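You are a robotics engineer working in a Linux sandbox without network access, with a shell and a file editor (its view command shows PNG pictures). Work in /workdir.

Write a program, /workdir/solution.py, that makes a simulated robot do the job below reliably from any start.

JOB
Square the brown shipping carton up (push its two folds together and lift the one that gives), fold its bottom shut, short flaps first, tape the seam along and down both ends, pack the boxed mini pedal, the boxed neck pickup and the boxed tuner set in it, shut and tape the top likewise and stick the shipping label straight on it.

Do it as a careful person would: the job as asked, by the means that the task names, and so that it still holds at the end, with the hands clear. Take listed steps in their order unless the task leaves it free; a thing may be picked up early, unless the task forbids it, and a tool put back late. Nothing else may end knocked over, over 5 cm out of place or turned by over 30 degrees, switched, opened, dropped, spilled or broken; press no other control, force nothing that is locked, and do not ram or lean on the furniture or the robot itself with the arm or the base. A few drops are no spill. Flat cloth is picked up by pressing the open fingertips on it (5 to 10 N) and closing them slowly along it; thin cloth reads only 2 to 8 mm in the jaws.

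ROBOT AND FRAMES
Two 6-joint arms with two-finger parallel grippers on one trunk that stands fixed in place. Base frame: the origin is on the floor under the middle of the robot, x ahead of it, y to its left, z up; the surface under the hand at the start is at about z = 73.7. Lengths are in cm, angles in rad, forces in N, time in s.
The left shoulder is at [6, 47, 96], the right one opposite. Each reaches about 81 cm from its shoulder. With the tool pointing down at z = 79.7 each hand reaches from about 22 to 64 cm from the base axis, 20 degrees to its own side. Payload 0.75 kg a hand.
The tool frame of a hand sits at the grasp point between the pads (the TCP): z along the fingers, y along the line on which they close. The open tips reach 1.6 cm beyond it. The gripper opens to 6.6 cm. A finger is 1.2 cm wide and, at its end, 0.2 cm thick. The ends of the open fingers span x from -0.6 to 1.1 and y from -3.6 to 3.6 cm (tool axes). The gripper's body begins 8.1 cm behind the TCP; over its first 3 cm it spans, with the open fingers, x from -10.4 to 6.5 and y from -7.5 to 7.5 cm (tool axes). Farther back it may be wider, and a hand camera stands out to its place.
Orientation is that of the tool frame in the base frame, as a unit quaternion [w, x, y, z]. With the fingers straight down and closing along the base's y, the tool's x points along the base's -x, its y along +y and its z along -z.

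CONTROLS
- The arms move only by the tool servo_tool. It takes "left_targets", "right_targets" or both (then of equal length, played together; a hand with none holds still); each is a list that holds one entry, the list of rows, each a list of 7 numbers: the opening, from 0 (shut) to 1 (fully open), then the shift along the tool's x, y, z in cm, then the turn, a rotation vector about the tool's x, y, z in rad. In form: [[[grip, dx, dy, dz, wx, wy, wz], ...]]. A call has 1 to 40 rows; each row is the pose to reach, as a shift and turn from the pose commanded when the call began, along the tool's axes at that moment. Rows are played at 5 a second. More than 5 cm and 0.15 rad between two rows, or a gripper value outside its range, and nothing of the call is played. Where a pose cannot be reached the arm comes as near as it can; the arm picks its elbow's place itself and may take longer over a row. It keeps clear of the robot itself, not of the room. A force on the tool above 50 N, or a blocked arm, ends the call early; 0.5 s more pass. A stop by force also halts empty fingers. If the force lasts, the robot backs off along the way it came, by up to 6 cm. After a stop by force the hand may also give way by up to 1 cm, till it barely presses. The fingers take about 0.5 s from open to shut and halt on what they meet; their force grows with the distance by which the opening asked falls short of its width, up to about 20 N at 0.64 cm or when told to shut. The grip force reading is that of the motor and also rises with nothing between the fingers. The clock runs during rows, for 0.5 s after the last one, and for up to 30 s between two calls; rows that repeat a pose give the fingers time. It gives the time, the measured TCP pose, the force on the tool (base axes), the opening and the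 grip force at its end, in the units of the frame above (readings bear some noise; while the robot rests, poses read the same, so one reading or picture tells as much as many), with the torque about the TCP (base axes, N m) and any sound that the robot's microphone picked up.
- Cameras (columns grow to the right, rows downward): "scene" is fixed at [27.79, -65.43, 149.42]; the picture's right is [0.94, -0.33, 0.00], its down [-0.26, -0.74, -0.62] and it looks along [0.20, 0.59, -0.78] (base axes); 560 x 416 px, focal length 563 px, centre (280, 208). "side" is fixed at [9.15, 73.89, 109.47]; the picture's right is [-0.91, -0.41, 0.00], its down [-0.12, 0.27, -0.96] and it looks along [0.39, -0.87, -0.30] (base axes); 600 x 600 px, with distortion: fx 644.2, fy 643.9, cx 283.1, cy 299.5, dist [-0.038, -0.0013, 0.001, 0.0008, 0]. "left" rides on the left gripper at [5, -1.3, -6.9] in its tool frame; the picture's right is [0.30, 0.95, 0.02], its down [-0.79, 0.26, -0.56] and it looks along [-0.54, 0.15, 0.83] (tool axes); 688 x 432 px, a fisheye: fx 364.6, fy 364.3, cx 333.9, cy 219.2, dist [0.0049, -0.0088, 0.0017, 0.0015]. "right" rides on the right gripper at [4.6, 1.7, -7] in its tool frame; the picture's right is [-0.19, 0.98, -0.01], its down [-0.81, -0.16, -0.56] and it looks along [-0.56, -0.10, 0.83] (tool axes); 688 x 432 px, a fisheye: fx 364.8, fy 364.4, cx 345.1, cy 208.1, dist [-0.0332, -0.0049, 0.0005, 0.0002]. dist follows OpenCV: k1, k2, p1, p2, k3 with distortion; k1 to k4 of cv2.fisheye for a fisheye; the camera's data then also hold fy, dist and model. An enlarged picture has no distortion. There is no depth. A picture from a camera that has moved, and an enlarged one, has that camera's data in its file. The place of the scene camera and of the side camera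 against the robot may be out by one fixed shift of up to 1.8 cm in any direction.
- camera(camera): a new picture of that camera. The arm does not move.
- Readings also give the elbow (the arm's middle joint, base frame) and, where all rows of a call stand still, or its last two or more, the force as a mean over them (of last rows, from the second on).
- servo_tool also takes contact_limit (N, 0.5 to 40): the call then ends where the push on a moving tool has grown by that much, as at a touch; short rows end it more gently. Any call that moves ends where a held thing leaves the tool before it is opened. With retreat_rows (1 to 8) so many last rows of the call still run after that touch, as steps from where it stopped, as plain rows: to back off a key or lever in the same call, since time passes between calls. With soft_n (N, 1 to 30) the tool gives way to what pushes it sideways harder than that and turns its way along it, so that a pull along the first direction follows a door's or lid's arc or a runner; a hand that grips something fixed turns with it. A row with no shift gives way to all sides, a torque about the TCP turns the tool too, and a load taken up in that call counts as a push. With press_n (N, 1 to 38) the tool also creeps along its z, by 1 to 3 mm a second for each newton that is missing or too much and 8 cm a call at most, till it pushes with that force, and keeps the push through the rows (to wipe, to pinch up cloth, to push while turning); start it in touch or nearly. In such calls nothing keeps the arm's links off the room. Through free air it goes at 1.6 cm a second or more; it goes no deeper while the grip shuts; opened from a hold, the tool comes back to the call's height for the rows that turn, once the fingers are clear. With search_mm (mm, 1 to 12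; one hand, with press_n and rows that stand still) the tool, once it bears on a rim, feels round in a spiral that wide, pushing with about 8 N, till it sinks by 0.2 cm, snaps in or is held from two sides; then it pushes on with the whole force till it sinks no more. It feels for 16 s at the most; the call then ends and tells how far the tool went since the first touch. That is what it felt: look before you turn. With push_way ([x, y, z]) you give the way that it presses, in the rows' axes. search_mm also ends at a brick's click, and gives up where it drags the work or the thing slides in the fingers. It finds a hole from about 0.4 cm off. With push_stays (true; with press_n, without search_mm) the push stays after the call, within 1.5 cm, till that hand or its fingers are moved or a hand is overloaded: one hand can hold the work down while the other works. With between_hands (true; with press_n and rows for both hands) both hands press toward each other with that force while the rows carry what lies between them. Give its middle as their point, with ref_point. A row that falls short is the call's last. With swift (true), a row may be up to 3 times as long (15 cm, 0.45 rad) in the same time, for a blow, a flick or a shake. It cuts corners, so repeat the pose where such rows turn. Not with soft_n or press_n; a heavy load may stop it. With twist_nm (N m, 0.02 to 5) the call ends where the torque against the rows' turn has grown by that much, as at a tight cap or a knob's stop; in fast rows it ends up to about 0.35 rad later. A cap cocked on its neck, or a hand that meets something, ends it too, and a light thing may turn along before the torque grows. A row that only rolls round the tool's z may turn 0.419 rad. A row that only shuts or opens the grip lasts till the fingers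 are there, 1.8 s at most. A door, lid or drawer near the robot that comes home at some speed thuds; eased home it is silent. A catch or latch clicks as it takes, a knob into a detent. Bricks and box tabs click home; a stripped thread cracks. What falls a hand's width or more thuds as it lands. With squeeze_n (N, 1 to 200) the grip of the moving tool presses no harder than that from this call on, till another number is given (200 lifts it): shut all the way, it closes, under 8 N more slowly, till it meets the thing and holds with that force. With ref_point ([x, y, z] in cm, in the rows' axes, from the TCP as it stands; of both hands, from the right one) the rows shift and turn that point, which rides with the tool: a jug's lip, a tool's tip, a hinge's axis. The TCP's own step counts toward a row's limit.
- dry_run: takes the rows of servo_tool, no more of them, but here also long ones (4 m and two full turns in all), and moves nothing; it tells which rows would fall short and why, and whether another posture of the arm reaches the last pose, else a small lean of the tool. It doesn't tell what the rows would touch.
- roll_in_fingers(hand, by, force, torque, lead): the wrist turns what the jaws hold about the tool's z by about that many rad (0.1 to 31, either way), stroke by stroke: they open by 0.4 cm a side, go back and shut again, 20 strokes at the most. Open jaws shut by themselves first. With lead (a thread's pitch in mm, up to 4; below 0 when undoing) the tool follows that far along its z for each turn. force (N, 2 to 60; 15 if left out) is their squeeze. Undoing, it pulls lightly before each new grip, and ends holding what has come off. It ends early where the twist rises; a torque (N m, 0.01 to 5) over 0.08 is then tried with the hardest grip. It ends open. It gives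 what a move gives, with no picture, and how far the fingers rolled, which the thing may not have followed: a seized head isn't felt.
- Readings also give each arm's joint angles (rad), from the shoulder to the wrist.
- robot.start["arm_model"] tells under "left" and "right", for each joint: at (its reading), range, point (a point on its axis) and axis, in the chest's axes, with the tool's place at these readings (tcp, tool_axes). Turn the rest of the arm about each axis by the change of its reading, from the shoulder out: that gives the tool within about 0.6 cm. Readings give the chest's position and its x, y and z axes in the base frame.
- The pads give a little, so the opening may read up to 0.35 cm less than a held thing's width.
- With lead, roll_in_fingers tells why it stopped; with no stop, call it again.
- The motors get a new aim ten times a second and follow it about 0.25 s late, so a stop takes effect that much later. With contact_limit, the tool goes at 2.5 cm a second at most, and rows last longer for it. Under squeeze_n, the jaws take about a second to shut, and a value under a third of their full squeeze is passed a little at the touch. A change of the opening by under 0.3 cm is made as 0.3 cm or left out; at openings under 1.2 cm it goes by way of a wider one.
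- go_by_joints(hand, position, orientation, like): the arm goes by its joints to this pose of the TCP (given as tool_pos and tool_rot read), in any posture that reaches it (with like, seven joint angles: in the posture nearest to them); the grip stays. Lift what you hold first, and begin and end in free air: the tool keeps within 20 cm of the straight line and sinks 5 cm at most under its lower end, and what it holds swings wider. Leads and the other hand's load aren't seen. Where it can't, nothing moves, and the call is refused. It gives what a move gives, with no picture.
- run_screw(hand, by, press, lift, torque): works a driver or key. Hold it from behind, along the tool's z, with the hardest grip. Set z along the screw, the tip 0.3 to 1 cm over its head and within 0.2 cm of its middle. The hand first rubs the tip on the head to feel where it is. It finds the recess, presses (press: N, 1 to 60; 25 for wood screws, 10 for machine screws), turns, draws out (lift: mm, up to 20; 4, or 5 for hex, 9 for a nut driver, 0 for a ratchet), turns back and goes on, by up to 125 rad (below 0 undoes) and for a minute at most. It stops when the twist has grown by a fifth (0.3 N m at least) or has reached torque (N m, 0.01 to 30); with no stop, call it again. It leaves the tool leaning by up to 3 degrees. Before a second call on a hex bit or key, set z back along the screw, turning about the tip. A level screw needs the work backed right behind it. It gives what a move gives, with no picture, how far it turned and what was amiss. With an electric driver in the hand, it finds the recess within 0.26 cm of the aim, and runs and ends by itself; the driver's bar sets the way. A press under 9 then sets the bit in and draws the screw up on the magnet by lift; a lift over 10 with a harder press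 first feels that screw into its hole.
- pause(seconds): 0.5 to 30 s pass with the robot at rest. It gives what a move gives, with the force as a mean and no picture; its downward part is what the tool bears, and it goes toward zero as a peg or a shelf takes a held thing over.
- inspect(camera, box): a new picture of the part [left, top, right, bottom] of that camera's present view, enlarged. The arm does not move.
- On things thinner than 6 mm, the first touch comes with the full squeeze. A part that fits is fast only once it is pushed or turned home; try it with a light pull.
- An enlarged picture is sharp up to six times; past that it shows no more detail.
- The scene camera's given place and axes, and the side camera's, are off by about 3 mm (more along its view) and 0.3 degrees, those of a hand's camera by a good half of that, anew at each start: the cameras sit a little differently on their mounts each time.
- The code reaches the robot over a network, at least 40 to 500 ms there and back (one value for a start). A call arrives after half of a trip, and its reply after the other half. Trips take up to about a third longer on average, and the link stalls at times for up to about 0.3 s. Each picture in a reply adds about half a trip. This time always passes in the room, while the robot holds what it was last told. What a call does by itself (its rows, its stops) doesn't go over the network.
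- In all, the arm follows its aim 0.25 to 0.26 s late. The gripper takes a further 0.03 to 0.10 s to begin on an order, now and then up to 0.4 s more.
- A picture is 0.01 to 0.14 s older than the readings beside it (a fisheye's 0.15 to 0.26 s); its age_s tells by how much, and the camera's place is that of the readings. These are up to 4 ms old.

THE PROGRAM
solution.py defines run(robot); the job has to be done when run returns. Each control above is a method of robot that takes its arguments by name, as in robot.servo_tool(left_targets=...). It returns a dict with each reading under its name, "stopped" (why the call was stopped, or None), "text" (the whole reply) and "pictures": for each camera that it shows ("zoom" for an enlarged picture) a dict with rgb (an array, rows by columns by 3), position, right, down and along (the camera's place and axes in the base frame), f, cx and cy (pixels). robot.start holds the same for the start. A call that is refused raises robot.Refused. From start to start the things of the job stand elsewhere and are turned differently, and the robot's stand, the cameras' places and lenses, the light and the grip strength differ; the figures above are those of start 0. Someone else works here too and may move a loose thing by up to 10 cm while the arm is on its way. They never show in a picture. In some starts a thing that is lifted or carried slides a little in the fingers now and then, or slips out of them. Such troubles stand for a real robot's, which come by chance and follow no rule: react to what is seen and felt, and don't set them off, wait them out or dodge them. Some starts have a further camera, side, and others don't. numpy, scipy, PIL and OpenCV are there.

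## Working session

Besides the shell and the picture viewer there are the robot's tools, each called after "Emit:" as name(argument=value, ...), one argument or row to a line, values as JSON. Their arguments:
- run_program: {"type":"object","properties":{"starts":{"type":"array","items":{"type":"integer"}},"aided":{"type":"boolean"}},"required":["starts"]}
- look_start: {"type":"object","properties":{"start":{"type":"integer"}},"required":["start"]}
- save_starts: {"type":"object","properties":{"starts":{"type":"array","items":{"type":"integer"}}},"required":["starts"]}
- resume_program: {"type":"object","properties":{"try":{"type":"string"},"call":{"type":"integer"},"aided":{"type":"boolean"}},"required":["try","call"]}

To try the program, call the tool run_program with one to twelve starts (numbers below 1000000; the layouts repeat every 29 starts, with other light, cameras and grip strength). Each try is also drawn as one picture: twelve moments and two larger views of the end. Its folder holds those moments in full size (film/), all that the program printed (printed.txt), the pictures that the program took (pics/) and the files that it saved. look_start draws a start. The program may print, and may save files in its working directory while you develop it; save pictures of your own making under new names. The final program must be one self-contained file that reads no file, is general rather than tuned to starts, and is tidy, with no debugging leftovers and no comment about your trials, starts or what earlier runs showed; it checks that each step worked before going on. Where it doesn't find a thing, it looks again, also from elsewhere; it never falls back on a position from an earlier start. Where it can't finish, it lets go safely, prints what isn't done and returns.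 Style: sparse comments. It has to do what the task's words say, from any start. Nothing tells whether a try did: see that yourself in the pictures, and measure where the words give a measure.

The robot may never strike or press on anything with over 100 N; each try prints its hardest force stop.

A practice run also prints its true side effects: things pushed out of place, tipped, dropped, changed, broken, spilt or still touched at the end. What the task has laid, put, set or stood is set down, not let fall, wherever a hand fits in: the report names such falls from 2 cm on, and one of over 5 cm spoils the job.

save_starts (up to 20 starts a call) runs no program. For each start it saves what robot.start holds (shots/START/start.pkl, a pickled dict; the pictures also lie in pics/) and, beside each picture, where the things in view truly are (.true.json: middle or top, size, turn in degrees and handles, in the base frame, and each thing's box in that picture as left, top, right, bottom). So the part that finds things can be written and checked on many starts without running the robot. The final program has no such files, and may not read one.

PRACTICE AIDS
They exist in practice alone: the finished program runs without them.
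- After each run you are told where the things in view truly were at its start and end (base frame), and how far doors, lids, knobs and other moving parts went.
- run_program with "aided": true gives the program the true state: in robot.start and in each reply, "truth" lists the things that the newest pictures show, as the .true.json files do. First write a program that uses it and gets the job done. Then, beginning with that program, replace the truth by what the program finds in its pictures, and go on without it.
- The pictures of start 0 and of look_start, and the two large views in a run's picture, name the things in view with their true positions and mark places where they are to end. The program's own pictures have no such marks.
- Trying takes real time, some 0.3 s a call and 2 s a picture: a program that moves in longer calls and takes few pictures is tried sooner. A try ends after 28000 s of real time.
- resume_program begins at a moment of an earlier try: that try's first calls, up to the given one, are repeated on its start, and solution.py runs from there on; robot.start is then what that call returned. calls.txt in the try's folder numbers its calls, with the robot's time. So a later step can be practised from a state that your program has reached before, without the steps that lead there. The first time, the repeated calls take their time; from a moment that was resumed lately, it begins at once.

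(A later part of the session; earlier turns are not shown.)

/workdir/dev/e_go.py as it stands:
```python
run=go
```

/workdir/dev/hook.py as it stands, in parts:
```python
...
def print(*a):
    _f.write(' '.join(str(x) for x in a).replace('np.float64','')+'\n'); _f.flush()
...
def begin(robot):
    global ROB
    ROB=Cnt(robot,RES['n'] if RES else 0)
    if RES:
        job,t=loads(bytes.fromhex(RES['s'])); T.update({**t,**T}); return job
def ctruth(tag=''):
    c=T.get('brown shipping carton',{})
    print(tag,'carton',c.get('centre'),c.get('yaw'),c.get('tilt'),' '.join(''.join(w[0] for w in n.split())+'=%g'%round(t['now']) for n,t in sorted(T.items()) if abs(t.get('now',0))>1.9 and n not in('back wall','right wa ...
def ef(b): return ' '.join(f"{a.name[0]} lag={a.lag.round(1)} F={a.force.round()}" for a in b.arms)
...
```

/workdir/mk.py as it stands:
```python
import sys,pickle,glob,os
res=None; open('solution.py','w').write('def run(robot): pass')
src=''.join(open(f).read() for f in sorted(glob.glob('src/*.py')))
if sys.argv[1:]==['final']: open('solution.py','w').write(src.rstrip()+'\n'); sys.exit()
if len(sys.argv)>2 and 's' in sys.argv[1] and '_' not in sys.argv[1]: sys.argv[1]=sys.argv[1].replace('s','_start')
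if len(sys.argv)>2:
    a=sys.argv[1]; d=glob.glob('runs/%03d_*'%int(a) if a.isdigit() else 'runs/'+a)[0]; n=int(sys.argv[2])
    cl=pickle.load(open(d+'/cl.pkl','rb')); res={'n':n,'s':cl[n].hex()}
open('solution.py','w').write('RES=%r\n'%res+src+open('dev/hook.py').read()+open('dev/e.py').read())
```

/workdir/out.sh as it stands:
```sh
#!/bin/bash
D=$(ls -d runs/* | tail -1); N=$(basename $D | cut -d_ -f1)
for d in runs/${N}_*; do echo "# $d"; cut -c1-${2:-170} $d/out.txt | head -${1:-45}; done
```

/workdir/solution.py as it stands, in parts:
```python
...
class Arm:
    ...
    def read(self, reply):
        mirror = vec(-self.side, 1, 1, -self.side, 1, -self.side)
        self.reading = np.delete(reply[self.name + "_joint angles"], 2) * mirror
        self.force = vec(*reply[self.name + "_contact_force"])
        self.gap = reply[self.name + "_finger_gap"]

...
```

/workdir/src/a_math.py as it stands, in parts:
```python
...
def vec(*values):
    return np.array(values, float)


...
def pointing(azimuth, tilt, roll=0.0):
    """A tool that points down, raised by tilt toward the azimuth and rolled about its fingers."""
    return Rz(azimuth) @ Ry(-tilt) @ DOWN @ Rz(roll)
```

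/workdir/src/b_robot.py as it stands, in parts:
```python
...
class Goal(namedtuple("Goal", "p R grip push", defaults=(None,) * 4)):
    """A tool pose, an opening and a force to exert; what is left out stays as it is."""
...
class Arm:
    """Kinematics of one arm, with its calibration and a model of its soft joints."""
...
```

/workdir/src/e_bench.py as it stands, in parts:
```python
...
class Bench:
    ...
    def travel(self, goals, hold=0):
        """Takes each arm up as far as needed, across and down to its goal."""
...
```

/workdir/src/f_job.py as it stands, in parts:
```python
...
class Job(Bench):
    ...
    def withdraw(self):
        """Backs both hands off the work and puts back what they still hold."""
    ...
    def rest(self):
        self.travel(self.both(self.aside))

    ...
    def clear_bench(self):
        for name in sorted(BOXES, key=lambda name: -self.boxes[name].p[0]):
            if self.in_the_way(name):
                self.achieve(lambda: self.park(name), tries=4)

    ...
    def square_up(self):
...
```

```bash
cd /workdir && ./out.sh 60
```

```text
# runs/171_start231
stock True 0.78 0.47
  edge [18.  6. 73.] 0.0
  table -0.02 [-0.1 -0.   0.1] -0.2 [-0.2 -0.   0. ] -0.7 [-0.2  0.1 -0. ] 0.3 [-0.2  0.1 -0. ] 0.2
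== mark finding the things 27 t 33.3
 see 29 neck pickup [0.53, 0.24] [44. 12. 75.] -0.2 [-0.1  0.1 -0.1] 0.3
 confirm [0.56] [ 0.   0.  -0.1] -0.4
 held [0.55] [-0.2  0.1 -0.2] [-0.   -0.11  0.01]
 see 44 mini pedal [0.25, 0.25] [ 48. -46.  75.] 0.4 [ 18.5 -54.4  -0.5] -73.8
  CLIP 44 left 14.5 [-1.15  1.23  0.31 -0.    0.95  0.  ]
  CLIP 46 left 13.1 [-0.91  1.15  0.31 -0.45  1.21  0.8 ]
  ! 47 ['left hand out of reach, approached as far as the arm can: row 2 (row 2: the arm would meet the other arm; short by 0.6 cm and 0.035 rad)']
  REFUSED go_by_joints it found no way there; nothing moved
  REFUSED go_by_joints it found no way there; nothing moved
  CLIP 49 left 13.1 [-0.91  1.15  0.31 -0.45  1.21  0.8 ]
  ! 50 ['left hand out of reach, approached as far as the arm can: row 1 (row 1: the arm would meet the other arm; short by 3.6 cm and 0.087 rad)']
  REFUSED go_by_joints it found no way there; nothing moved
  REFUSED go_by_joints it found no way there; nothing moved
Setback: an arm was held up on its way
   at 52 [0.2, 0.19, 0.15] l lag=[0. 0. 0.] F=[ 4. -6. -6.] r lag=[0. 0. 0.] F=[-10.  -9.  -4.] [6.58, 6.6]
  CLIP 53 left 14.5 [-1.15  1.23  0.31 -0.    0.95  0.  ]
  CLIP 55 left 13.1 [-0.91  1.15  0.31 -0.45  1.21  0.8 ]
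  CLIP 57 left 10.8 [-1.35  1.15  0.31  0.38  1.15 -0.66]
 see 75 mini pedal [0.42, 0.26] [29.  8. 75.] -1.5 [-0.1 -0.1  0. ] -0.3
 confirm [0.47] [ 0.1 -0.3 -0.3] -0.5
 held [0.54] [0.2 0.1 0. ] [ 0.   -0.04  0.  ]
== mark making room 87 t 193.3
 see flat 91 [0.34] [ 34. -13.  73.] [-0.2  0.1  0. ] 0.1
 see flat 97 [0.36] [34. -6. 73.] [-0.2  0.1  0. ] 0.2
Setback: the fingers felt nothing
   at 108 [] l lag=[-0.6  1.4 -2.6] F=[-2.  3.  4.] r lag=[-0.7 -0.5 -0.8] F=[-12.  -4.  15.] [0.0, 0.0]
 see flat 113 [0.29] [34. -6. 73.] [-0.2  0.1  0. ] 0.2
 see flat 119 [0.32] [33. -6. 73.] [-0.2  0.1  0. ] 0.5
Setback: the fingers felt nothing
   at 130 [] l lag=[-0.6  1.3 -2.4] F=[-4.  7.  4.] r lag=[-0.5 -0.4 -0.5] F=[-6. -2.  5.] [0.0, 0.0]
 see flat 135 [0.31] [33. -6. 73.] [-0.2  0.1  0. ] 0.6
 see flat 141 [0.32] [33. -7. 73.] [-0.2  0.   0. ] 0.3
Setback: the fingers felt nothing
   at 152 [] l lag=[-0.6  1.3 -2.4] F=[-3.  6.  5.] r lag=[-0.8 -0.4 -0.7] F=[-9. -4. 12.] [0.0, 0.0]
all last):
  File "solution.py", line 2149, in go
    for k,(name,f) in list(enumerate(j.steps()))[k0:last+1]: f(); j.k=k+1; mark(j,name)
                                                             ~^^
  File "solution.py", line 1475, in square_up
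    self.achieve(self.erect)
    ~~~~~~~~~~~~^^^^^^^^^^^^
  File "solution.py", line 1124, in achieve
    raise Failed(reason)
<run_path>.Failed: the fingers felt nothing

# runs/171_start249
stock True 0.82 0.45
  edge [18. -7. 74.] 0.07
  table 0.13 [-0.1 -0.1  0.2] 0.5 [0.  0.1 0.1] 0.1 [0.1 0.1 0.1] 0.5 [0.  0.2 0.1] 0.3
== mark finding the things 27 t 29.0
 see 29 mini pedal [0.44, 0.27] [44. 16. 76.] -1.5 [0.  0.2 0. ] 0.1
Setback: the mini pedal is not where it was
   at 31 [-0.01] l lag=[ 0.2  0.1 -0.1] F=[1. 0. 4.] r lag=[0.1 0.1 0. ] F=[-12. -10.  -6.] [6.6, 6.6]
 see 34 mini pedal [0.39, 0.23] [46. 11. 76.] -1.5 [0.  0.1 0.1] -0.6
 confirm [0.55] [ 0.   0.  -0.1] 0.1
 held [0.65] [0.  0.  0.2] [-0.   -0.03 -0.  ]
 see 49 tuner set [0.5, 0.28] [30. 17. 76.] -1.5 [ 0.1  0.1 -0.1] 0.2
 confirm [0.59] [-0.1 -0.1  0. ] -0.0
 held [0.59] [-0.  0.  0.] [-0.   -0.02  0.  ]
 see 64 neck pickup [0.48, 0.29] [27.  3. 76.] 1.2 [0.1 0.1 0.1] 0.2
 confirm [0.55] [-0.  -0.1 -0.1] 0.0
 held [0.58] [-0.2  0.   0.3] [ 0.   -0.09 -0.01]
== mark making room 76 t 148.7
 see flat 80 [0.34] [45. -8. 74.] [-0.2  0.2  0. ] 0.9
 see flat 86 [0.25] [38. -1. 74.] [0.  0.2 0. ] 0.1
 seat 96 True (0, 0) [-0.07  0.1 ] span 41.20 [38. -1.] [36. -1.] 0.0
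 see lying 115 [0.29] [ 36.4 -18.1] -0.0 [-1. -2.  1. -2.] -0.6 ([0, 0, 0, 0], '[ 0.1 -0.   0. ] -0.0')
 see inv 127 [0.22, 0.1] [40.9 -6.2] -1.53 [ 2. -2.  2.  2.] 2.8 ([0, 0, 0, 0], '[0.1 0.1 0. ] 0.0')
== mark squaring the carton up 127 t 261.6
 crease True [(4.0), (4.0)]
 see inv 148 [0.31] [40.9 -6.2] -1.53 [88. -2. 88.  2.] 0.4 ([90, 0, 89, 0], '[0.1 0.2 0. ] -0.2')
 see inv 160 [0.32] [41.5 -6.2] -0.39 [88. -1. 88.  2.] 2.1 ([90, 0, 89, 0], '[0.2 0.2 0. ] -0.1')
 crease True [(4.5), (4.5)]
 see inv 177 [0.33] [41.7 -6. ] -0.4 [88. 51. 86. 50.] 2.9 ([90, 52, 89, 52], '[0.2 0.2 0. ] -0.2')
== mark folding the bottom shut 177 t 364.2
 see gun 179 [0.38, 0.36] [ 0.5 -0.   0.2] 0.6
 confirm [0.37] [0.  0.  0.2] -0.3
 grip 190 rise -0.06 pad [-5.25 -2.23 -2.79] 2.02
 held [0.4] [-0.1 -0.1 -0.2] [ 0.02  0.   -0.04]
   roller err [ 0.04  0.63 -0.27] piv 0.55 pad -3.0
 see unmoved True 0.38 0.37
 track [0.64] [ 0.4 -0.2]
 held [0.4] [-0.4  0.2  0.2] [-0.03  0.02 -0.03]
   roller err [ 0.03  0.42 -0.05] piv 0.57 pad -3.1
 track [0.26] [-0.2 -0.3]
 held [0.4] [-0.2 -0.3 -0.3] [-0.05 -0.02  0.09]
   roller err [-0.04  0.37  0.04] piv 0.55 pad -3.2
 track [0.24] [-0.1 -0.3]
 tape -0.1 -0.2 -0.2r 0.1r 0.2r -0.0 0.3 0.3r -0.0r -0.1r 0.2r -0.1r -0.1 -0.1 -0.0 0.2r -0.1r 0.1 0.1r -0.4 0.0 0.1r -0.0r 0.1r -0.2 -0.0S -0.2
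 see inv 265 [0.26] [41.7 -5.8] -0.39 [90. 90. 90. 90.] 2.2 ([90, 90, 90, 90], '[0.2 0.2 0. ] -0.1')
 taped True [] [(5.9), (6.1)]
== mark taping the bottom 268 t 553.5
 see end 281 [0.2, 0.1] [33.8 -5.7] -0.0 [27.  5. -1. -3.] -0.4 ([0, 1, 0, 0], '[-5.   0.4  0. ] 90.0')
 see up 293 [0.23, 0.18] [39.6 -6.2] -0.03 [-0.  2.  0. -0.] -1.8 ([1, 1, 0, 0], '[0.1 0.2 0. ] 0.2')
== mark turning the carton over 293 t 617.9
 see up 299 [0.22] [39.7 -6.2] -0.03 [ 1.  2. -0. -1.] -1.9 ([1, 1, 0, 0], '[0.2 0.2 0. ] 0.2')
 see up 311 [0.22] [37.8 -2.9] -1.6 [ 0. -0. -0. -1.] -2.9 ([1, 1, 0, -1], '[0.  0.1 0. ] 0.2')
 see 313 neck pickup [0.43, 0.25] [31. 24. 76.] 1.1 [0.2 0.2 0. ] 0.9
 confirm [0.55] [-0.1 -0.1 -0.1] -0.2
 held [0.67] [-0.   0.1  0. ] [ 0. -0.  0.]
 see unmoved True 0.42 0.43
 held [0.64] [ 0.1 -0.   0. ] [-0.  0. -0.]
 see centre neck pickup [0.49, 0.34] [-0.1 -4.6  2.9] [ 0.1 -4.7  2.5]
 see up 339 [0.23] [37.7 -2.9] -1.6 [ 0. -0.  0.  2.] -3.0 ([1, 1, 0, -1], '[0. 0. 0.] 0.2')
 see 341 mini pedal [0.41, 0.21] [42. 24. 76.] 1.1 [ 0.1  0.1 -0.2] -0.3
 see up 352 [0.24] [37.4 -2.2] -1.58 [ 0. -0.  0. -0.] -2.5 ([1, 1, 0, -1], '[-0.   0.1  0. ] 0.2')
```

```bash
cd /workdir && df -h . | tail -1; du -sh runs
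```

```text
/dev/vda        252G   16G   66G  19% /
14G	runs
```

Emit:
resume_program(
  try="171_start249",
  call=27,
  aided=true,
)

```text
start 249: the program ran to its end; ended at 277 s after 120 calls; force stops 0; side effects: none; picture: runs/173_start249/film.png
truly, at the start (base frame, cm): brown shipping carton middle [45.4, -8.5, 74.3], turned -87.0 degrees; boxed mini pedal middle [44.4, 16.1, 76.2], turned -87.0 degrees; brown shipping carton inside top [40.9, -8.8, 83.0], turned -87.0 degrees; boxed neck pickup middle [26.6, 3.3, 75.9], turned 68.0 degrees; boxed tuner set middle [30.3, 17.2, 76.0], turned 96.0 degrees; shipping label middle [57.5, 13.7, 81.6], turned -52.0 degrees; brown shipping carton front bottom flap middle [36.0, -9.0, 74.3], turned to 0.0 degrees (shut 90.0, open 0.0); brown shipping carton left bottom flap middle [36.2, -5.5, 75.0], turned to 0.0 degrees (shut 90.0, open 0.0); brown shipping carton back bottom flap middle [36.9, -26.0, 75.3], turned to 0.0 degrees (shut 90.0, open 0.0); brown shipping carton left wall middle [45.2, -5.0, 75.0], turned to 2.0 degrees (shut 90.0, open 0.0); brown shipping carton right bottom flap middle [37.5, -29.5, 74.6], turned to -0.0 degrees (shut 90.0, open 0.0); brown shipping carton back wall middle [46.3, -25.5, 75.3], turned to 178.0 degrees (shut 90.0, open 0.0); power plug middle [34.2, 30.4, 74.7], turned -139.0 degrees; brown shipping carton right wall middle [46.5, -29.0, 74.6], turned to 2.0 degrees (shut 90.0, open 0.0); brown shipping carton left top flap middle [54.2, -4.5, 75.0], turned to 0.0 degrees (shut 90.0, open 0.0); brown shipping carton front top flap middle [54.7, -8.0, 74.3], turned to 0.0 degrees (shut 90.0, open 0.0)
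truly, at the end (base frame, cm): brown shipping carton middle [45.4, -8.5, 74.3], turned -87.0 degrees; boxed mini pedal middle [45.0, 15.9, 76.2], turned -92.0 degrees; brown shipping carton inside top [40.9, -8.8, 83.0], turned -87.0 degrees; boxed neck pickup middle [38.2, 23.4, 78.8], turned 171.0 degrees; boxed tuner set middle [30.3, 17.2, 76.0], turned 96.0 degrees; shipping label middle [57.5, 13.7, 81.6], turned -52.0 degrees; label feeder middle [59.5, 15.3, 77.9], turned -52.0 degrees; power plug middle [34.2, 30.4, 74.7], turned -139.0 degrees; brown shipping carton left wall middle [45.2, -5.0, 75.0], turned to 2.0 degrees (shut 90.0, open 0.0); brown shipping carton left bottom flap middle [36.2, -5.5, 75.0], turned to 0.0 degrees (shut 90.0, open 0.0); brown shipping carton left top flap middle [54.2, -4.5, 75.0], turned to 0.0 degrees (shut 90.0, open 0.0); brown shipping carton front bottom flap middle [36.0, -9.0, 74.3], turned to 0.0 degrees (shut 90.0, open 0.0); brown shipping carton front top flap middle [54.7, -8.0, 74.3], turned to 0.0 degrees (shut 90.0, open 0.0); power plug middle [34.8, 40.1, 74.7], turned -121.0 degrees; power lead middle [25.5, 38.8, 74.4]; brown shipping carton back bottom flap middle [36.9, -26.0, 75.3], turned to 0.0 degrees (shut 90.0, open 0.0)
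truly, parts that move: brown shipping carton front bottom flap turns from 90 (shut) to 0 (open) degrees: 0 at the start, 0 to 0 on the way, 0 at the end; brown shipping carton left bottom flap turns from 90 (shut) to 0 (open) degrees: 0 at the start, 0 to 0 on the way, 0 at the end; brown shipping carton back bottom flap turns from 90 (shut) to 0 (open) degrees: 0 at the start, 0 to 0 on the way, 0 at the end; brown shipping carton left wall turns from 90 (shut) to 0 (open) degrees: 2 at the start, 2 to 2 on the way, 2 at the end; brown shipping carton right bottom flap turns from 90 (shut) to 0 (open) degrees: -0 at the start, -0 to -0 on the way, -0 at the end; brown shipping carton back wall turns from 90 (shut) to 0 (open) degrees: 178 at the start, 178 to 178 on the way, 178 at the end; brown shipping carton right wall turns from 90 (shut) to 0 (open) degrees: 2 at the start, 2 to 2 on the way, 2 at the end; brown shipping carton left top flap turns from 90 (shut) to 0 (open) degrees: 0 at the start, 0 to 0 on the way, 0 at the end
```

```bash
cd /workdir; cut -c1-190 runs/173_start249/out.txt; cat dev/e.py; head -c 60 solution.py
```

```text
 see 29 neck pickup [0.33, 0.29] [24.  5. 75.] 1.1 [-2.7  1.2 -1. ] -6.2
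Setback: the neck pickup is not where it was
   at 31 [0.05] l lag=[ 0.   0.1 -0.1] F=[-0. -2.  5.] r lag=[0.1 0.2 0. ] F=[-13. -11.  -6.] [6.6, 6.6]
 see 34 neck pickup [0.45, 0.31] [23. -1. 75.] 1.1 [-1.2  0.5 -1.1] -5.1
 confirm [0.28] [-0.3 -0.  -0. ] 1.0
Setback: a finger landed on the neck pickup
   at 37 [] l lag=[-1.9  0.8 -2.1] F=[ 3.  2. 18.] r lag=[-0.   0.1  0.2] F=[-12. -11.  -7.] [6.6, 6.6]
 see 41 neck pickup [0.44, 0.11] [25. -1. 76.] 1.5 [-0.5  0.7 -0.6] -4.8
 confirm [0.54] [0.7 0.1 0.5] 0.2
 held [0.62] [-0.5  0.2 -1.9] [ 0.   -0.16  0.01]
 see 56 mini pedal [0.34, 0.24] [45. 16. 75.] -1.7 [ 0.2 -0.4 -0.9] -4.0
  CLIP 56 left 14.3 [-1.14  1.22  0.31 -0.    0.96  0.  ]
  CLIP 58 left 13.1 [-0.9   1.14  0.31 -0.45  1.21  0.8 ]
  CLIP 60 left 10.8 [-1.35  1.14  0.31  0.38  1.16 -0.66]
Setback: the mini pedal was not found
   at 78 [0.15, 0.15, 0.07] l lag=[ 0.1  0.1 -0.1] F=[-12.  10.  -4.] r lag=[ 0.1  0.  -0.1] F=[-15. -12. -10.] [6.6, 6.6]
  CLIP 79 left 14.3 [-1.14  1.22  0.31 -0.    0.96  0.  ]
  CLIP 81 left 13.1 [-0.9   1.14  0.31 -0.45  1.21  0.8 ]
  CLIP 83 left 10.8 [-1.35  1.14  0.31  0.38  1.16 -0.66]
Setback: the mini pedal was not found
   at 101 [0.17, 0.16, 0.08] l lag=[-0.1  0.1  0. ] F=[-10.  10.  -4.] r lag=[ 0.  -0.1 -0.2] F=[6. 5. 1.] [6.6, 6.6]
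  CLIP 102 left 14.3 [-1.14  1.22  0.31 -0.    0.96  0.  ]
  CLIP 104 left 13.1 [-0.9   1.14  0.31 -0.45  1.21  0.8 ]
  CLIP 106 left 10.8 [-1.35  1.14  0.31  0.38  1.16 -0.66]
Setback: the mini pedal was not found
   at 124 [0.13, 0.13, 0.09] l lag=[ 0.1 -0.1 -0.2] F=[-12.  10.  -5.] r lag=[-0.   0.  -0.2] F=[-1. -0. -5.] [6.6, 6.6]
  CLIP 125 left 14.3 [-1.14  1.22  0.31 -0.    0.96  0.  ]
  CLIP 127 left 13.1 [-0.9   1.14  0.31 -0.45  1.21  0.8 ]
  CLIP 129 left 10.8 [-1.35  1.14  0.31  0.38  1.16 -0.66]
Setback: the mini pedal was not found
   at 147 [0.08, 0.07, 0.07] l lag=[-0.2  0.  -0.2] F=[-12.   9.  -5.] r lag=[ 0.  -0.  -0.2] F=[ 0.  1. -4.] [6.6, 6.6]
  self.withdraw()
    ~~~~~~~~~~~~~^^
  File "solution.py", line 2140, in withdraw
    def withdraw(j): record(j,'fail',LAST[-4:]); print('   at',ROB.n,sup(3),ef(j.body),[a.gap for a in j.arms]); FAILS.append(1); assert len(FAILS)<=MAXFAIL; _wd(j)
                                                                                                                                         ^^^^^^^^^^^^^^^^^^^
AssertionError

Arm.unsure=False
_sb=Bench.see_box; _once=[1]
def sb(j,n):
    _sb(j,n)
    if n=='mini pedal' and _once: _once.pop(); j.boxes[n]=j.spot((48,-46),0.4,2.1)
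Bench.see_box=sb
def run(robot): go(robot,2)
RES={'n': 27, 's': '7801a5dd0b941c577de7f1922df985710c31c6e6
```

```bash
cd /workdir && cp dev/e.py dev/e_resync.py && cp dev/e_go.py dev/e.py && python3 mk.py final && awk 'length>120' solution.py; python3 -m pyflakes solution.py 2>&1 | head; python3 -c "import ast;ast.parse(open('solution.py').read())" && cp solution.py old/solution_174.py && diff old/solution_170.py solution.py
```

```text
python3.13: No module named pyflakes
197c197
<         """Takes the place where the arm stands as its aim, as the controller does after a stop."""
---
>         """Takes the place where the arm stands as its aim, which is about what the controller does after a stop."""
200c200
<         self.way, self.push = np.zeros(6), np.zeros(3)
---
>         self.way, self.push, self.unsure = np.zeros(6), np.zeros(3), True
280c280
<         arm.sent = p, R
---
>         arm.sent, arm.unsure = (p, R), False
319a320,322
>         for arm in paths:
>             if arm.unsure and not arm.push.any():
>                 self.jump(arm, arm.q)
739c742
<     """Where, at a height, most of the one-colour pictures show that colour."""
---
>     """Where, at a height and within the arm's reach, most of its one-colour pictures show that colour."""
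743a747
>     votes[norm(grid - views[0].arm.shoulder) > 80] = 0
745c749
<     while len(places) < 4 and votes.max() > 0.08:
---
>     while len(places) < 6 and votes.max() > 0.08:
1005,1006c1009,1011
<         for look in (lambda: self.look_at(arm, target, (0,), 28), lambda: self.look_at(arm, target, (-0.5, 0.4), 38),
<                      lambda: self.look_round([arm])):
---
>         for look, enough in ((lambda: self.look_at(arm, target, (0,), 28), 0.3),
>                              (lambda: self.look_at(arm, target, (-0.5, 0.4), 38), 0.25),
>                              (lambda: self.look_round([arm]), 0.25)):
1008c1013
<             if sighting.support > 0.25:
---
>             if sighting.support > enough:
```

Emit:
run_program(
  starts=[231,233],
)

```text
start 231: the program ran to its end; ended at 1341 s after 592 calls; force stops 0; side effects: none; picture: runs/174_start231/film.png
truly, at the start (base frame, cm): brown shipping carton middle [33.7, -13.3, 73.3], turned -66.0 degrees; boxed mini pedal middle [29.4, 8.2, 75.2], turned 94.0 degrees; brown shipping carton inside top [29.6, -15.0, 82.0], turned -66.0 degrees; boxed neck pickup middle [44.0, 12.4, 74.9], turned -10.0 degrees; boxed tuner set middle [53.1, 26.2, 75.0], turned 16.0 degrees; shipping label middle [59.6, 12.5, 80.6], turned -106.0 degrees; brown shipping carton back wall middle [40.5, -28.8, 74.3], turned to 178.0 degrees (shut 90.0, open 0.0); brown shipping carton left wall middle [32.3, -10.0, 74.0], turned to 2.0 degrees (shut 90.0, open 0.0); brown shipping carton back top flap middle [49.1, -25.1, 74.3], turned to 0.0 degrees (shut 90.0, open 0.0); brown shipping carton back bottom flap middle [31.9, -32.6, 74.3], turned to 0.0 degrees (shut 90.0, open 0.0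); brown shipping carton front top flap middle [42.3, -9.5, 73.3], turned to 0.0 degrees (shut 90.0, open 0.0); brown shipping carton front bottom flap middle [25.1, -17.0, 73.3], turned to 0.0 degrees (shut 90.0, open 0.0); brown shipping carton right wall middle [41.9, -32.1, 73.6], turned to 2.0 degrees (shut 90.0, open 0.0); brown shipping carton left top flap middle [40.6, -6.4, 74.0], turned to 0.0 degrees (shut 90.0, open 0.0); brown shipping carton left bottom flap middle [24.1, -13.6, 74.0], turned to 0.0 degrees (shut 90.0, open 0.0); brown shipping carton right top flap middle [50.2, -28.5, 73.6], turned to -0.0 degrees (shut 90.0, open 0.0)
truly, at the end (base frame, cm): brown shipping carton middle [38.8, -13.8, 78.4], turned 156.0 degrees; boxed mini pedal middle [43.3, -2.9, 75.6], turned -114.0 degrees; brown shipping carton inside top [42.4, -5.9, 73.9], turned 156.0 degrees; boxed neck pickup middle [39.8, -11.2, 75.6], turned -24.0 degrees; boxed tuner set middle [42.9, -3.8, 79.6], turned 66.0 degrees; shipping label middle [43.8, -2.1, 83.6], turned -114.0 degrees; power lead middle [33.4, 31.3, 73.4]; power plug middle [37.5, 40.4, 73.7], turned -37.0 degrees; patch lead middle [28.3, 45.8, 73.5]; brown shipping carton front top flap middle [40.6, -9.8, 83.4], turned to 90.2 degrees (shut 90.0, open 0.0); power plug middle [45.8, 32.0, 73.7], turned -89.0 degrees; red tape gun middle [42.6, -53.6, 76.0], turned 71.0 degrees; brown shipping carton left top flap middle [49.2, -9.1, 83.0], turned to 90.0 degrees (shut 90.0, open 0.0); brown shipping carton right top flap middle [35.0, -2.3, 83.0], turned to 90.0 degrees (shut 90.0, open 0.0); brown shipping carton front bottom flap middle [40.6, -9.8, 73.3], turned to 90.0 degrees (shut 90.0, open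 0.0); brown shipping carton back top flap middle [43.6, -1.6, 83.4], turned to 90.3 degrees (shut 90.0, open 0.0)
truly, parts that move: brown shipping carton back wall turns from 90 (shut) to 0 (open) degrees: 178 at the start, 45 to 178 on the way, 92.2 at the end; brown shipping carton left wall turns from 90 (shut) to 0 (open) degrees: 2 at the start, 2 to 135 on the way, 87.8 at the end; brown shipping carton back top flap turns from 90 (shut) to 0 (open) degrees: 0 at the start, -1.2 to 90.3 on the way, 90.3 at the end; brown shipping carton back bottom flap turns from 90 (shut) to 0 (open) degrees: 0 at the start, 0 to 90.3 on the way, 90 at the end; brown shipping carton front top flap turns from 90 (shut) to 0 (open) degrees: 0 at the start, -6.5 to 90.3 on the way, 90.2 at the end; brown shipping carton front bottom flap turns from 90 (shut) to 0 (open) degrees: 0 at the start, -0.5 to 90.3 on the way, 90 at the end; brown shipping carton right wall turns from 90 (shut) to 0 (open) degrees: 2 at the start, 2 to 135 on the way, 87.8 at the end; brown shipping carton left top flap turns from 90 (shut) to 0 (open) degrees: 0 at the start, 0 to 149.4 on the way, 90 at the end
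Setback: the neck pickup is not where it was
Setback: a thing slipped out of the fingers

start 233: the program ran to its end; ended at 1093 s after 566 calls; force stops 0; side effects: none; picture: runs/174_start233/film.png
truly, at the start (base frame, cm): boxed mini pedal middle [36.4, 24.5, 75.8], turned 64.0 degrees; brown shipping carton inside top [42.6, -8.6, 82.6], turned -94.0 degrees; boxed neck pickup middle [46.5, 20.7, 75.5], turned -5.0 degrees; boxed tuner set middle [43.4, 9.6, 75.6], turned -107.0 degrees; shipping label middle [65.6, 14.4, 81.3], turned -94.0 degrees; power lead middle [38.8, 34.9, 74.0]; power plug middle [49.7, 32.9, 74.3], turned -84.0 degrees; power plug middle [47.6, 35.8, 74.3], turned -111.0 degrees; brown shipping carton left bottom flap middle [38.3, -4.8, 74.6], turned to 0.0 degrees (shut 90.0, open 0.0); brown shipping carton front bottom flap middle [37.7, -8.3, 73.9], turned to 0.0 degrees (shut 90.0, open 0.0); brown shipping carton back bottom flap middle [36.6, -25.2, 74.9], turned to 0.0 degrees (shut 90.0, open 0.0); patch plug middle [48.5, 42.9, 74.4], turned -111.0 degrees; brown shipping carton left wall middle [47.3, -5.4, 74.6], turned to 2.0 degrees (shut 90.0, open 0.0); brown shipping carton right bottom flap middle [36.7, -28.8, 74.2], turned to -0.0 degrees (shut 90.0, open 0.0); brown shipping carton back wall middle [45.9, -25.9, 74.9], turned to 178.0 degrees (shut 90.0, open 0.0); label feeder middle [68.2, 14.2, 77.5], turned -94.0 degrees
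truly, at the end (base frame, cm): brown shipping carton middle [37.9, -14.6, 79.0], turned 157.0 degrees; boxed mini pedal middle [42.1, -3.9, 76.2], turned -113.0 degrees; brown shipping carton inside top [41.3, -6.7, 74.5], turned 157.0 degrees; boxed neck pickup middle [38.7, -11.9, 76.3], turned -23.0 degrees; boxed tuner set middle [42.0, -4.5, 80.2], turned 67.0 degrees; shipping label middle [42.5, -3.0, 84.2], turned -112.0 degrees; power lead middle [38.8, 34.9, 74.0]; brown shipping carton front top flap middle [39.6, -10.7, 84.0], turned to 90.2 degrees (shut 90.0, open 0.0); power plug middle [47.6, 35.8, 74.3], turned -111.0 degrees; patch lead middle [39.4, 49.7, 74.1]; power plug middle [49.7, 32.9, 74.3], turned -84.0 degrees; patch plug middle [48.5, 42.9, 74.4], turned -111.0 degrees; brown shipping carton left top flap middle [48.2, -9.8, 83.7], turned to 90.0 degrees (shut 90.0, open 0.0); brown shipping carton right top flap middle [33.9, -3.3, 83.7], turned to 90.0 degrees (shut 90.0, open 0.0); red tape gun middle [48.2, -53.2, 76.6], turned -7.0 degrees; brown shipping carton back top flap middle [42.5, -2.4, 84.0], turned to 90.3 degrees (shut 90.0, open 0.0)
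truly, parts that move: brown shipping carton left bottom flap turns from 90 (shut) to 0 (open) degrees: 0 at the start, 0 to 149.1 on the way, 89.7 at the end; brown shipping carton front bottom flap turns from 90 (shut) to 0 (open) degrees: 0 at the start, -0.6 to 90.3 on the way, 90 at the end; brown shipping carton back bottom flap turns from 90 (shut) to 0 (open) degrees: 0 at the start, 0 to 90.3 on the way, 90 at the end; brown shipping carton left wall turns from 90 (shut) to 0 (open) degrees: 2 at the start, 2 to 135 on the way, 87.8 at the end; brown shipping carton right bottom flap turns from 90 (shut) to 0 (open) degrees: -0 at the start, -0 to 149.1 on the way, 89.7 at the end; brown shipping carton back wall turns from 90 (shut) to 0 (open) degrees: 178 at the start, 45 to 178 on the way, 92.2 at the end; brown shipping carton right wall turns from 90 (shut) to 0 (open) degrees: 2 at the start, 2 to 135 on the way, 87.8 at the end; brown shipping carton back top flap turns from 90 (shut) to 0 (open) degrees: 0 at the start, -1.1 to 90.3 on the way, 90.3 at the end
```

```bash
cd /workdir && cat > dev/e.py <<'E'
Arm.unsure=False
def run(robot):
    j=begin(robot)
    for k,(p,az,tilt) in enumerate((((42,-12,101),-0.9,0.5),((40,-14,104),-1.2,0.7),((44,-10,99),-0.6,0.3))):
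        j.travel({j.right:Goal(vec(42,-15,100),pointing(0,-0.1),1.0)})
        try: j.travel({j.left:Goal(vec(*p),pointing(az,tilt),1.0)})
        except Failed as e: print('failed',e); j.withdraw()
        print(k,'after withdraw',[a.unsure for a in j.arms],ef(j.body))
        j.rest(); print(k,'after rest',[a.unsure for a in j.arms],ef(j.body))
    j.clear_bench(); j.square_up(); ctruth('done')
E
python3 mk.py 171s249 27
```

```text
(no output)
```

Emit:
resume_program(
  try="171_start249",
  call=27,
  aided=true,
)

```text
start 249: the program ran to its end; ended at 290 s after 124 calls; force stops 0; side effects: none; picture: runs/175_start249/film.png
truly, at the start (base frame, cm): brown shipping carton middle [45.4, -8.5, 74.3], turned -87.0 degrees; boxed mini pedal middle [44.4, 16.1, 76.2], turned -87.0 degrees; brown shipping carton inside top [40.9, -8.8, 83.0], turned -87.0 degrees; boxed neck pickup middle [26.6, 3.3, 75.9], turned 68.0 degrees; boxed tuner set middle [30.3, 17.2, 76.0], turned 96.0 degrees; shipping label middle [57.5, 13.7, 81.6], turned -52.0 degrees; brown shipping carton front bottom flap middle [36.0, -9.0, 74.3], turned to 0.0 degrees (shut 90.0, open 0.0); brown shipping carton left bottom flap middle [36.2, -5.5, 75.0], turned to 0.0 degrees (shut 90.0, open 0.0); brown shipping carton back bottom flap middle [36.9, -26.0, 75.3], turned to 0.0 degrees (shut 90.0, open 0.0); brown shipping carton left wall middle [45.2, -5.0, 75.0], turned to 2.0 degrees (shut 90.0, open 0.0); brown shipping carton right bottom flap middle [37.5, -29.5, 74.6], turned to -0.0 degrees (shut 90.0, open 0.0); brown shipping carton back wall middle [46.3, -25.5, 75.3], turned to 178.0 degrees (shut 90.0, open 0.0); power plug middle [34.2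, 30.4, 74.7], turned -139.0 degrees; brown shipping carton right wall middle [46.5, -29.0, 74.6], turned to 2.0 degrees (shut 90.0, open 0.0); brown shipping carton left top flap middle [54.2, -4.5, 75.0], turned to 0.0 degrees (shut 90.0, open 0.0); brown shipping carton front top flap middle [54.7, -8.0, 74.3], turned to 0.0 degrees (shut 90.0, open 0.0)
truly, at the end (base frame, cm): brown shipping carton middle [32.2, -6.0, 87.8], turned -89.0 degrees; boxed mini pedal middle [42.0, 24.0, 76.2], turned -114.0 degrees; brown shipping carton inside top [40.8, -5.9, 92.2], turned -89.0 degrees; boxed neck pickup middle [31.1, 24.2, 75.9], turned 65.0 degrees; boxed tuner set middle [52.1, 25.5, 76.0], turned -118.0 degrees; shipping label middle [57.5, 13.7, 81.6], turned -52.0 degrees; brown shipping carton left bottom flap middle [40.7, 5.9, 96.8], turned to 0.0 degrees (shut 90.0, open 0.0); brown shipping carton right bottom flap middle [41.0, -18.4, 96.8], turned to -0.0 degrees (shut 90.0, open 0.0); brown shipping carton left wall middle [40.7, 5.9, 87.8], turned to 87.7 degrees (shut 90.0, open 0.0); brown shipping carton right wall middle [41.0, -18.4, 87.8], turned to 87.7 degrees (shut 90.0, open 0.0); brown shipping carton front bottom flap middle [32.2, -6.0, 97.2], turned to 0.0 degrees (shut 90.0, open 0.0); brown shipping carton back bottom flap middle [49.5, -6.4, 97.2], turned to 0.0 degrees (shut 90.0, open 0.0); brown shipping carton left top flap middle [40.7, 5.9, 78.8], turned to 0.0 degrees (shut 90.0, open 0.0); power plug middle [34.2, 30.4, 74.7], turned -139.0 degrees; brown shipping carton right top flap middle [41.0, -18.4, 78.8], turned to -0.0 degrees (shut 90.0, open 0.0); red tape gun middle [42.0, -47.5, 77.0], turned -50.0 degrees
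truly, parts that move: brown shipping carton front bottom flap turns from 90 (shut) to 0 (open) degrees: 0 at the start, 0 to 0 on the way, 0 at the end; brown shipping carton left bottom flap turns from 90 (shut) to 0 (open) degrees: 0 at the start, 0 to 0 on the way, 0 at the end; brown shipping carton back bottom flap turns from 90 (shut) to 0 (open) degrees: 0 at the start, 0 to 0 on the way, 0 at the end; brown shipping carton left wall turns from 90 (shut) to 0 (open) degrees: 2 at the start, 2 to 135 on the way, 87.7 at the end; brown shipping carton right bottom flap turns from 90 (shut) to 0 (open) degrees: -0 at the start, -0 to -0 on the way, -0 at the end; brown shipping carton back wall turns from 90 (shut) to 0 (open) degrees: 178 at the start, 45 to 178 on the way, 92.3 at the end; brown shipping carton right wall turns from 90 (shut) to 0 (open) degrees: 2 at the start, 2 to 135 on the way, 87.7 at the end; brown shipping carton left top flap turns from 90 (shut) to 0 (open) degrees: 0 at the start, 0 to 0 on the way, 0 at the end
```

```bash
cd /workdir && ./out.sh 70
```

```text
# runs/175_start249
  ! 29 ['left hand out of reach, approached as far as the arm can: row 10 (row 10: the arm would meet the other arm; short by 1.2 cm and 0.07 rad)']
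  ! 32 ['left hand out of reach, approached as far as the arm can: row 1 (row 1: the arm would meet the other arm; short by 1.2 cm and 0.052 rad)', 'the right wrist leant
failed an arm was held up on its way
   at 34 [] l lag=[ 0.  -0.  -0.3] F=[ 3. -5.  2.] r lag=[0. 0. 0.] F=[ 2.  2. -0.] [6.6, 6.6]
0 after withdraw [False, False] l lag=[-0.  -0.2  0.7] F=[ 2. -1. -4.] r lag=[ 0.1  0.  -0.3] F=[-14. -12.  -8.]
0 after rest [False, False] l lag=[ 0.2  0.1 -0. ] F=[ 7. -4.  3.] r lag=[0.  0.1 0.1] F=[8. 5. 3.]
  ! 38 ['left hand out of reach, approached as far as the arm can: row 24 (row 24: the arm would meet the other arm; short by 1.6 cm and 0.035 rad)']
  REFUSED go_by_joints it found no way there; nothing moved
  ! 41 ['left hand out of reach, approached as far as the arm can: row 2 (row 2: the arm would meet the other arm; short by 0.4 cm and 0.017 rad)']
  REFUSED go_by_joints it found no way there; nothing moved
failed an arm was held up on its way
   at 43 [] l lag=[-0.   0.1  0.1] F=[-9. 19. -8.] r lag=[-0.   0.  -0.1] F=[3. 3. 3.] [6.6, 6.6]
1 after withdraw [False, False] l lag=[ 0.2 -0.3 -1.1] F=[-10.  14.  -7.] r lag=[ 0.1  0.1 -0.1] F=[-16. -11.  -9.]
1 after rest [False, False] l lag=[ 0.1 -0.   0.1] F=[ 7. -4.  2.] r lag=[-0.   0.1 -0.1] F=[9. 6. 4.]
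  CLIP 47 left 6.3 [-1.01  0.98  0.31  0.12  1.57 -0.39]
2 after withdraw [False, False] l lag=[-0.3 -0.2 -0.3] F=[-8. 12. -3.] r lag=[-0.  -0.1  0.3] F=[-10.  -9.  -5.]
2 after rest [False, False] l lag=[ 0.1 -0.1 -0.1] F=[ 7. -4.  3.] r lag=[ 0.  -0.1 -0.1] F=[8. 5. 3.]
 see 51 mini pedal [0.44, 0.26] [45. 16. 76.] -1.5 [ 0.1  0.2 -0.1] 0.0
Setback: the mini pedal is not where it was
   at 53 [0.01] l lag=[-0.  0.  0.] F=[-2.  2.  3.] r lag=[ 0.  -0.1 -0.1] F=[8. 5. 4.] [6.6, 6.6]
 see 56 mini pedal [0.37, 0.25] [46. 11. 76.] -1.5 [0.  0.1 0.1] -0.6
 confirm [0.55] [ 0.   0.  -0.1] 0.1
 held [0.66] [-0.   0.1  0. ] [ 0.   -0.02 -0.01]
 see 71 tuner set [0.54, 0.33] [30. 17. 76.] -1.5 [ 0.1  0.1 -0.2] 0.3
 confirm [0.53] [-0.1  0.   0.1] -0.2
 held [0.65] [0.  0.1 0. ] [-0.   -0.01  0.  ]
 see 86 neck pickup [0.51, 0.3] [27.  3. 76.] 1.2 [0.1 0.1 0.1] 0.3
 confirm [0.55] [-0.1 -0.1 -0.1] 0.0
 held [0.52] [-0.2  0.   0.2] [ 0.   -0.1  -0.01]
 see flat 102 [0.32] [46. -8. 74.] [0.2 0.1 0. ] -0.1
 see flat 108 [0.29] [37. -1. 74.] [0.1 0.2 0. ] -0.5
 seat 120 True (0, 0) [-0.19  0.08] span 41.19 [37. -1.] [36. -1.] 0.0
 see lying 139 [0.3] [ 36.4 -18.1] -0.01 [-1. -2.  1. -2.] -0.6 ([0, 0, 0, 0], '[ 0.1 -0.1  0. ] -0.5')
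 see inv 151 [0.22, 0.12] [40.9 -6.1] -1.56 [-0. -2.  2.  3.] 1.6 ([0, 0, 0, 0], '[0.1 0.1 0. ] 0.1')
done carton [32.2, -6.0, 87.8] -89.0 90 lw=88
```

```bash
cd /workdir && cp dev/e_go.py dev/e.py && python3 mk.py final && cmp solution.py old/solution_174.py && echo same; ls runs | grep -E "start4[0-9][0-9]$"
```

```text
same
```

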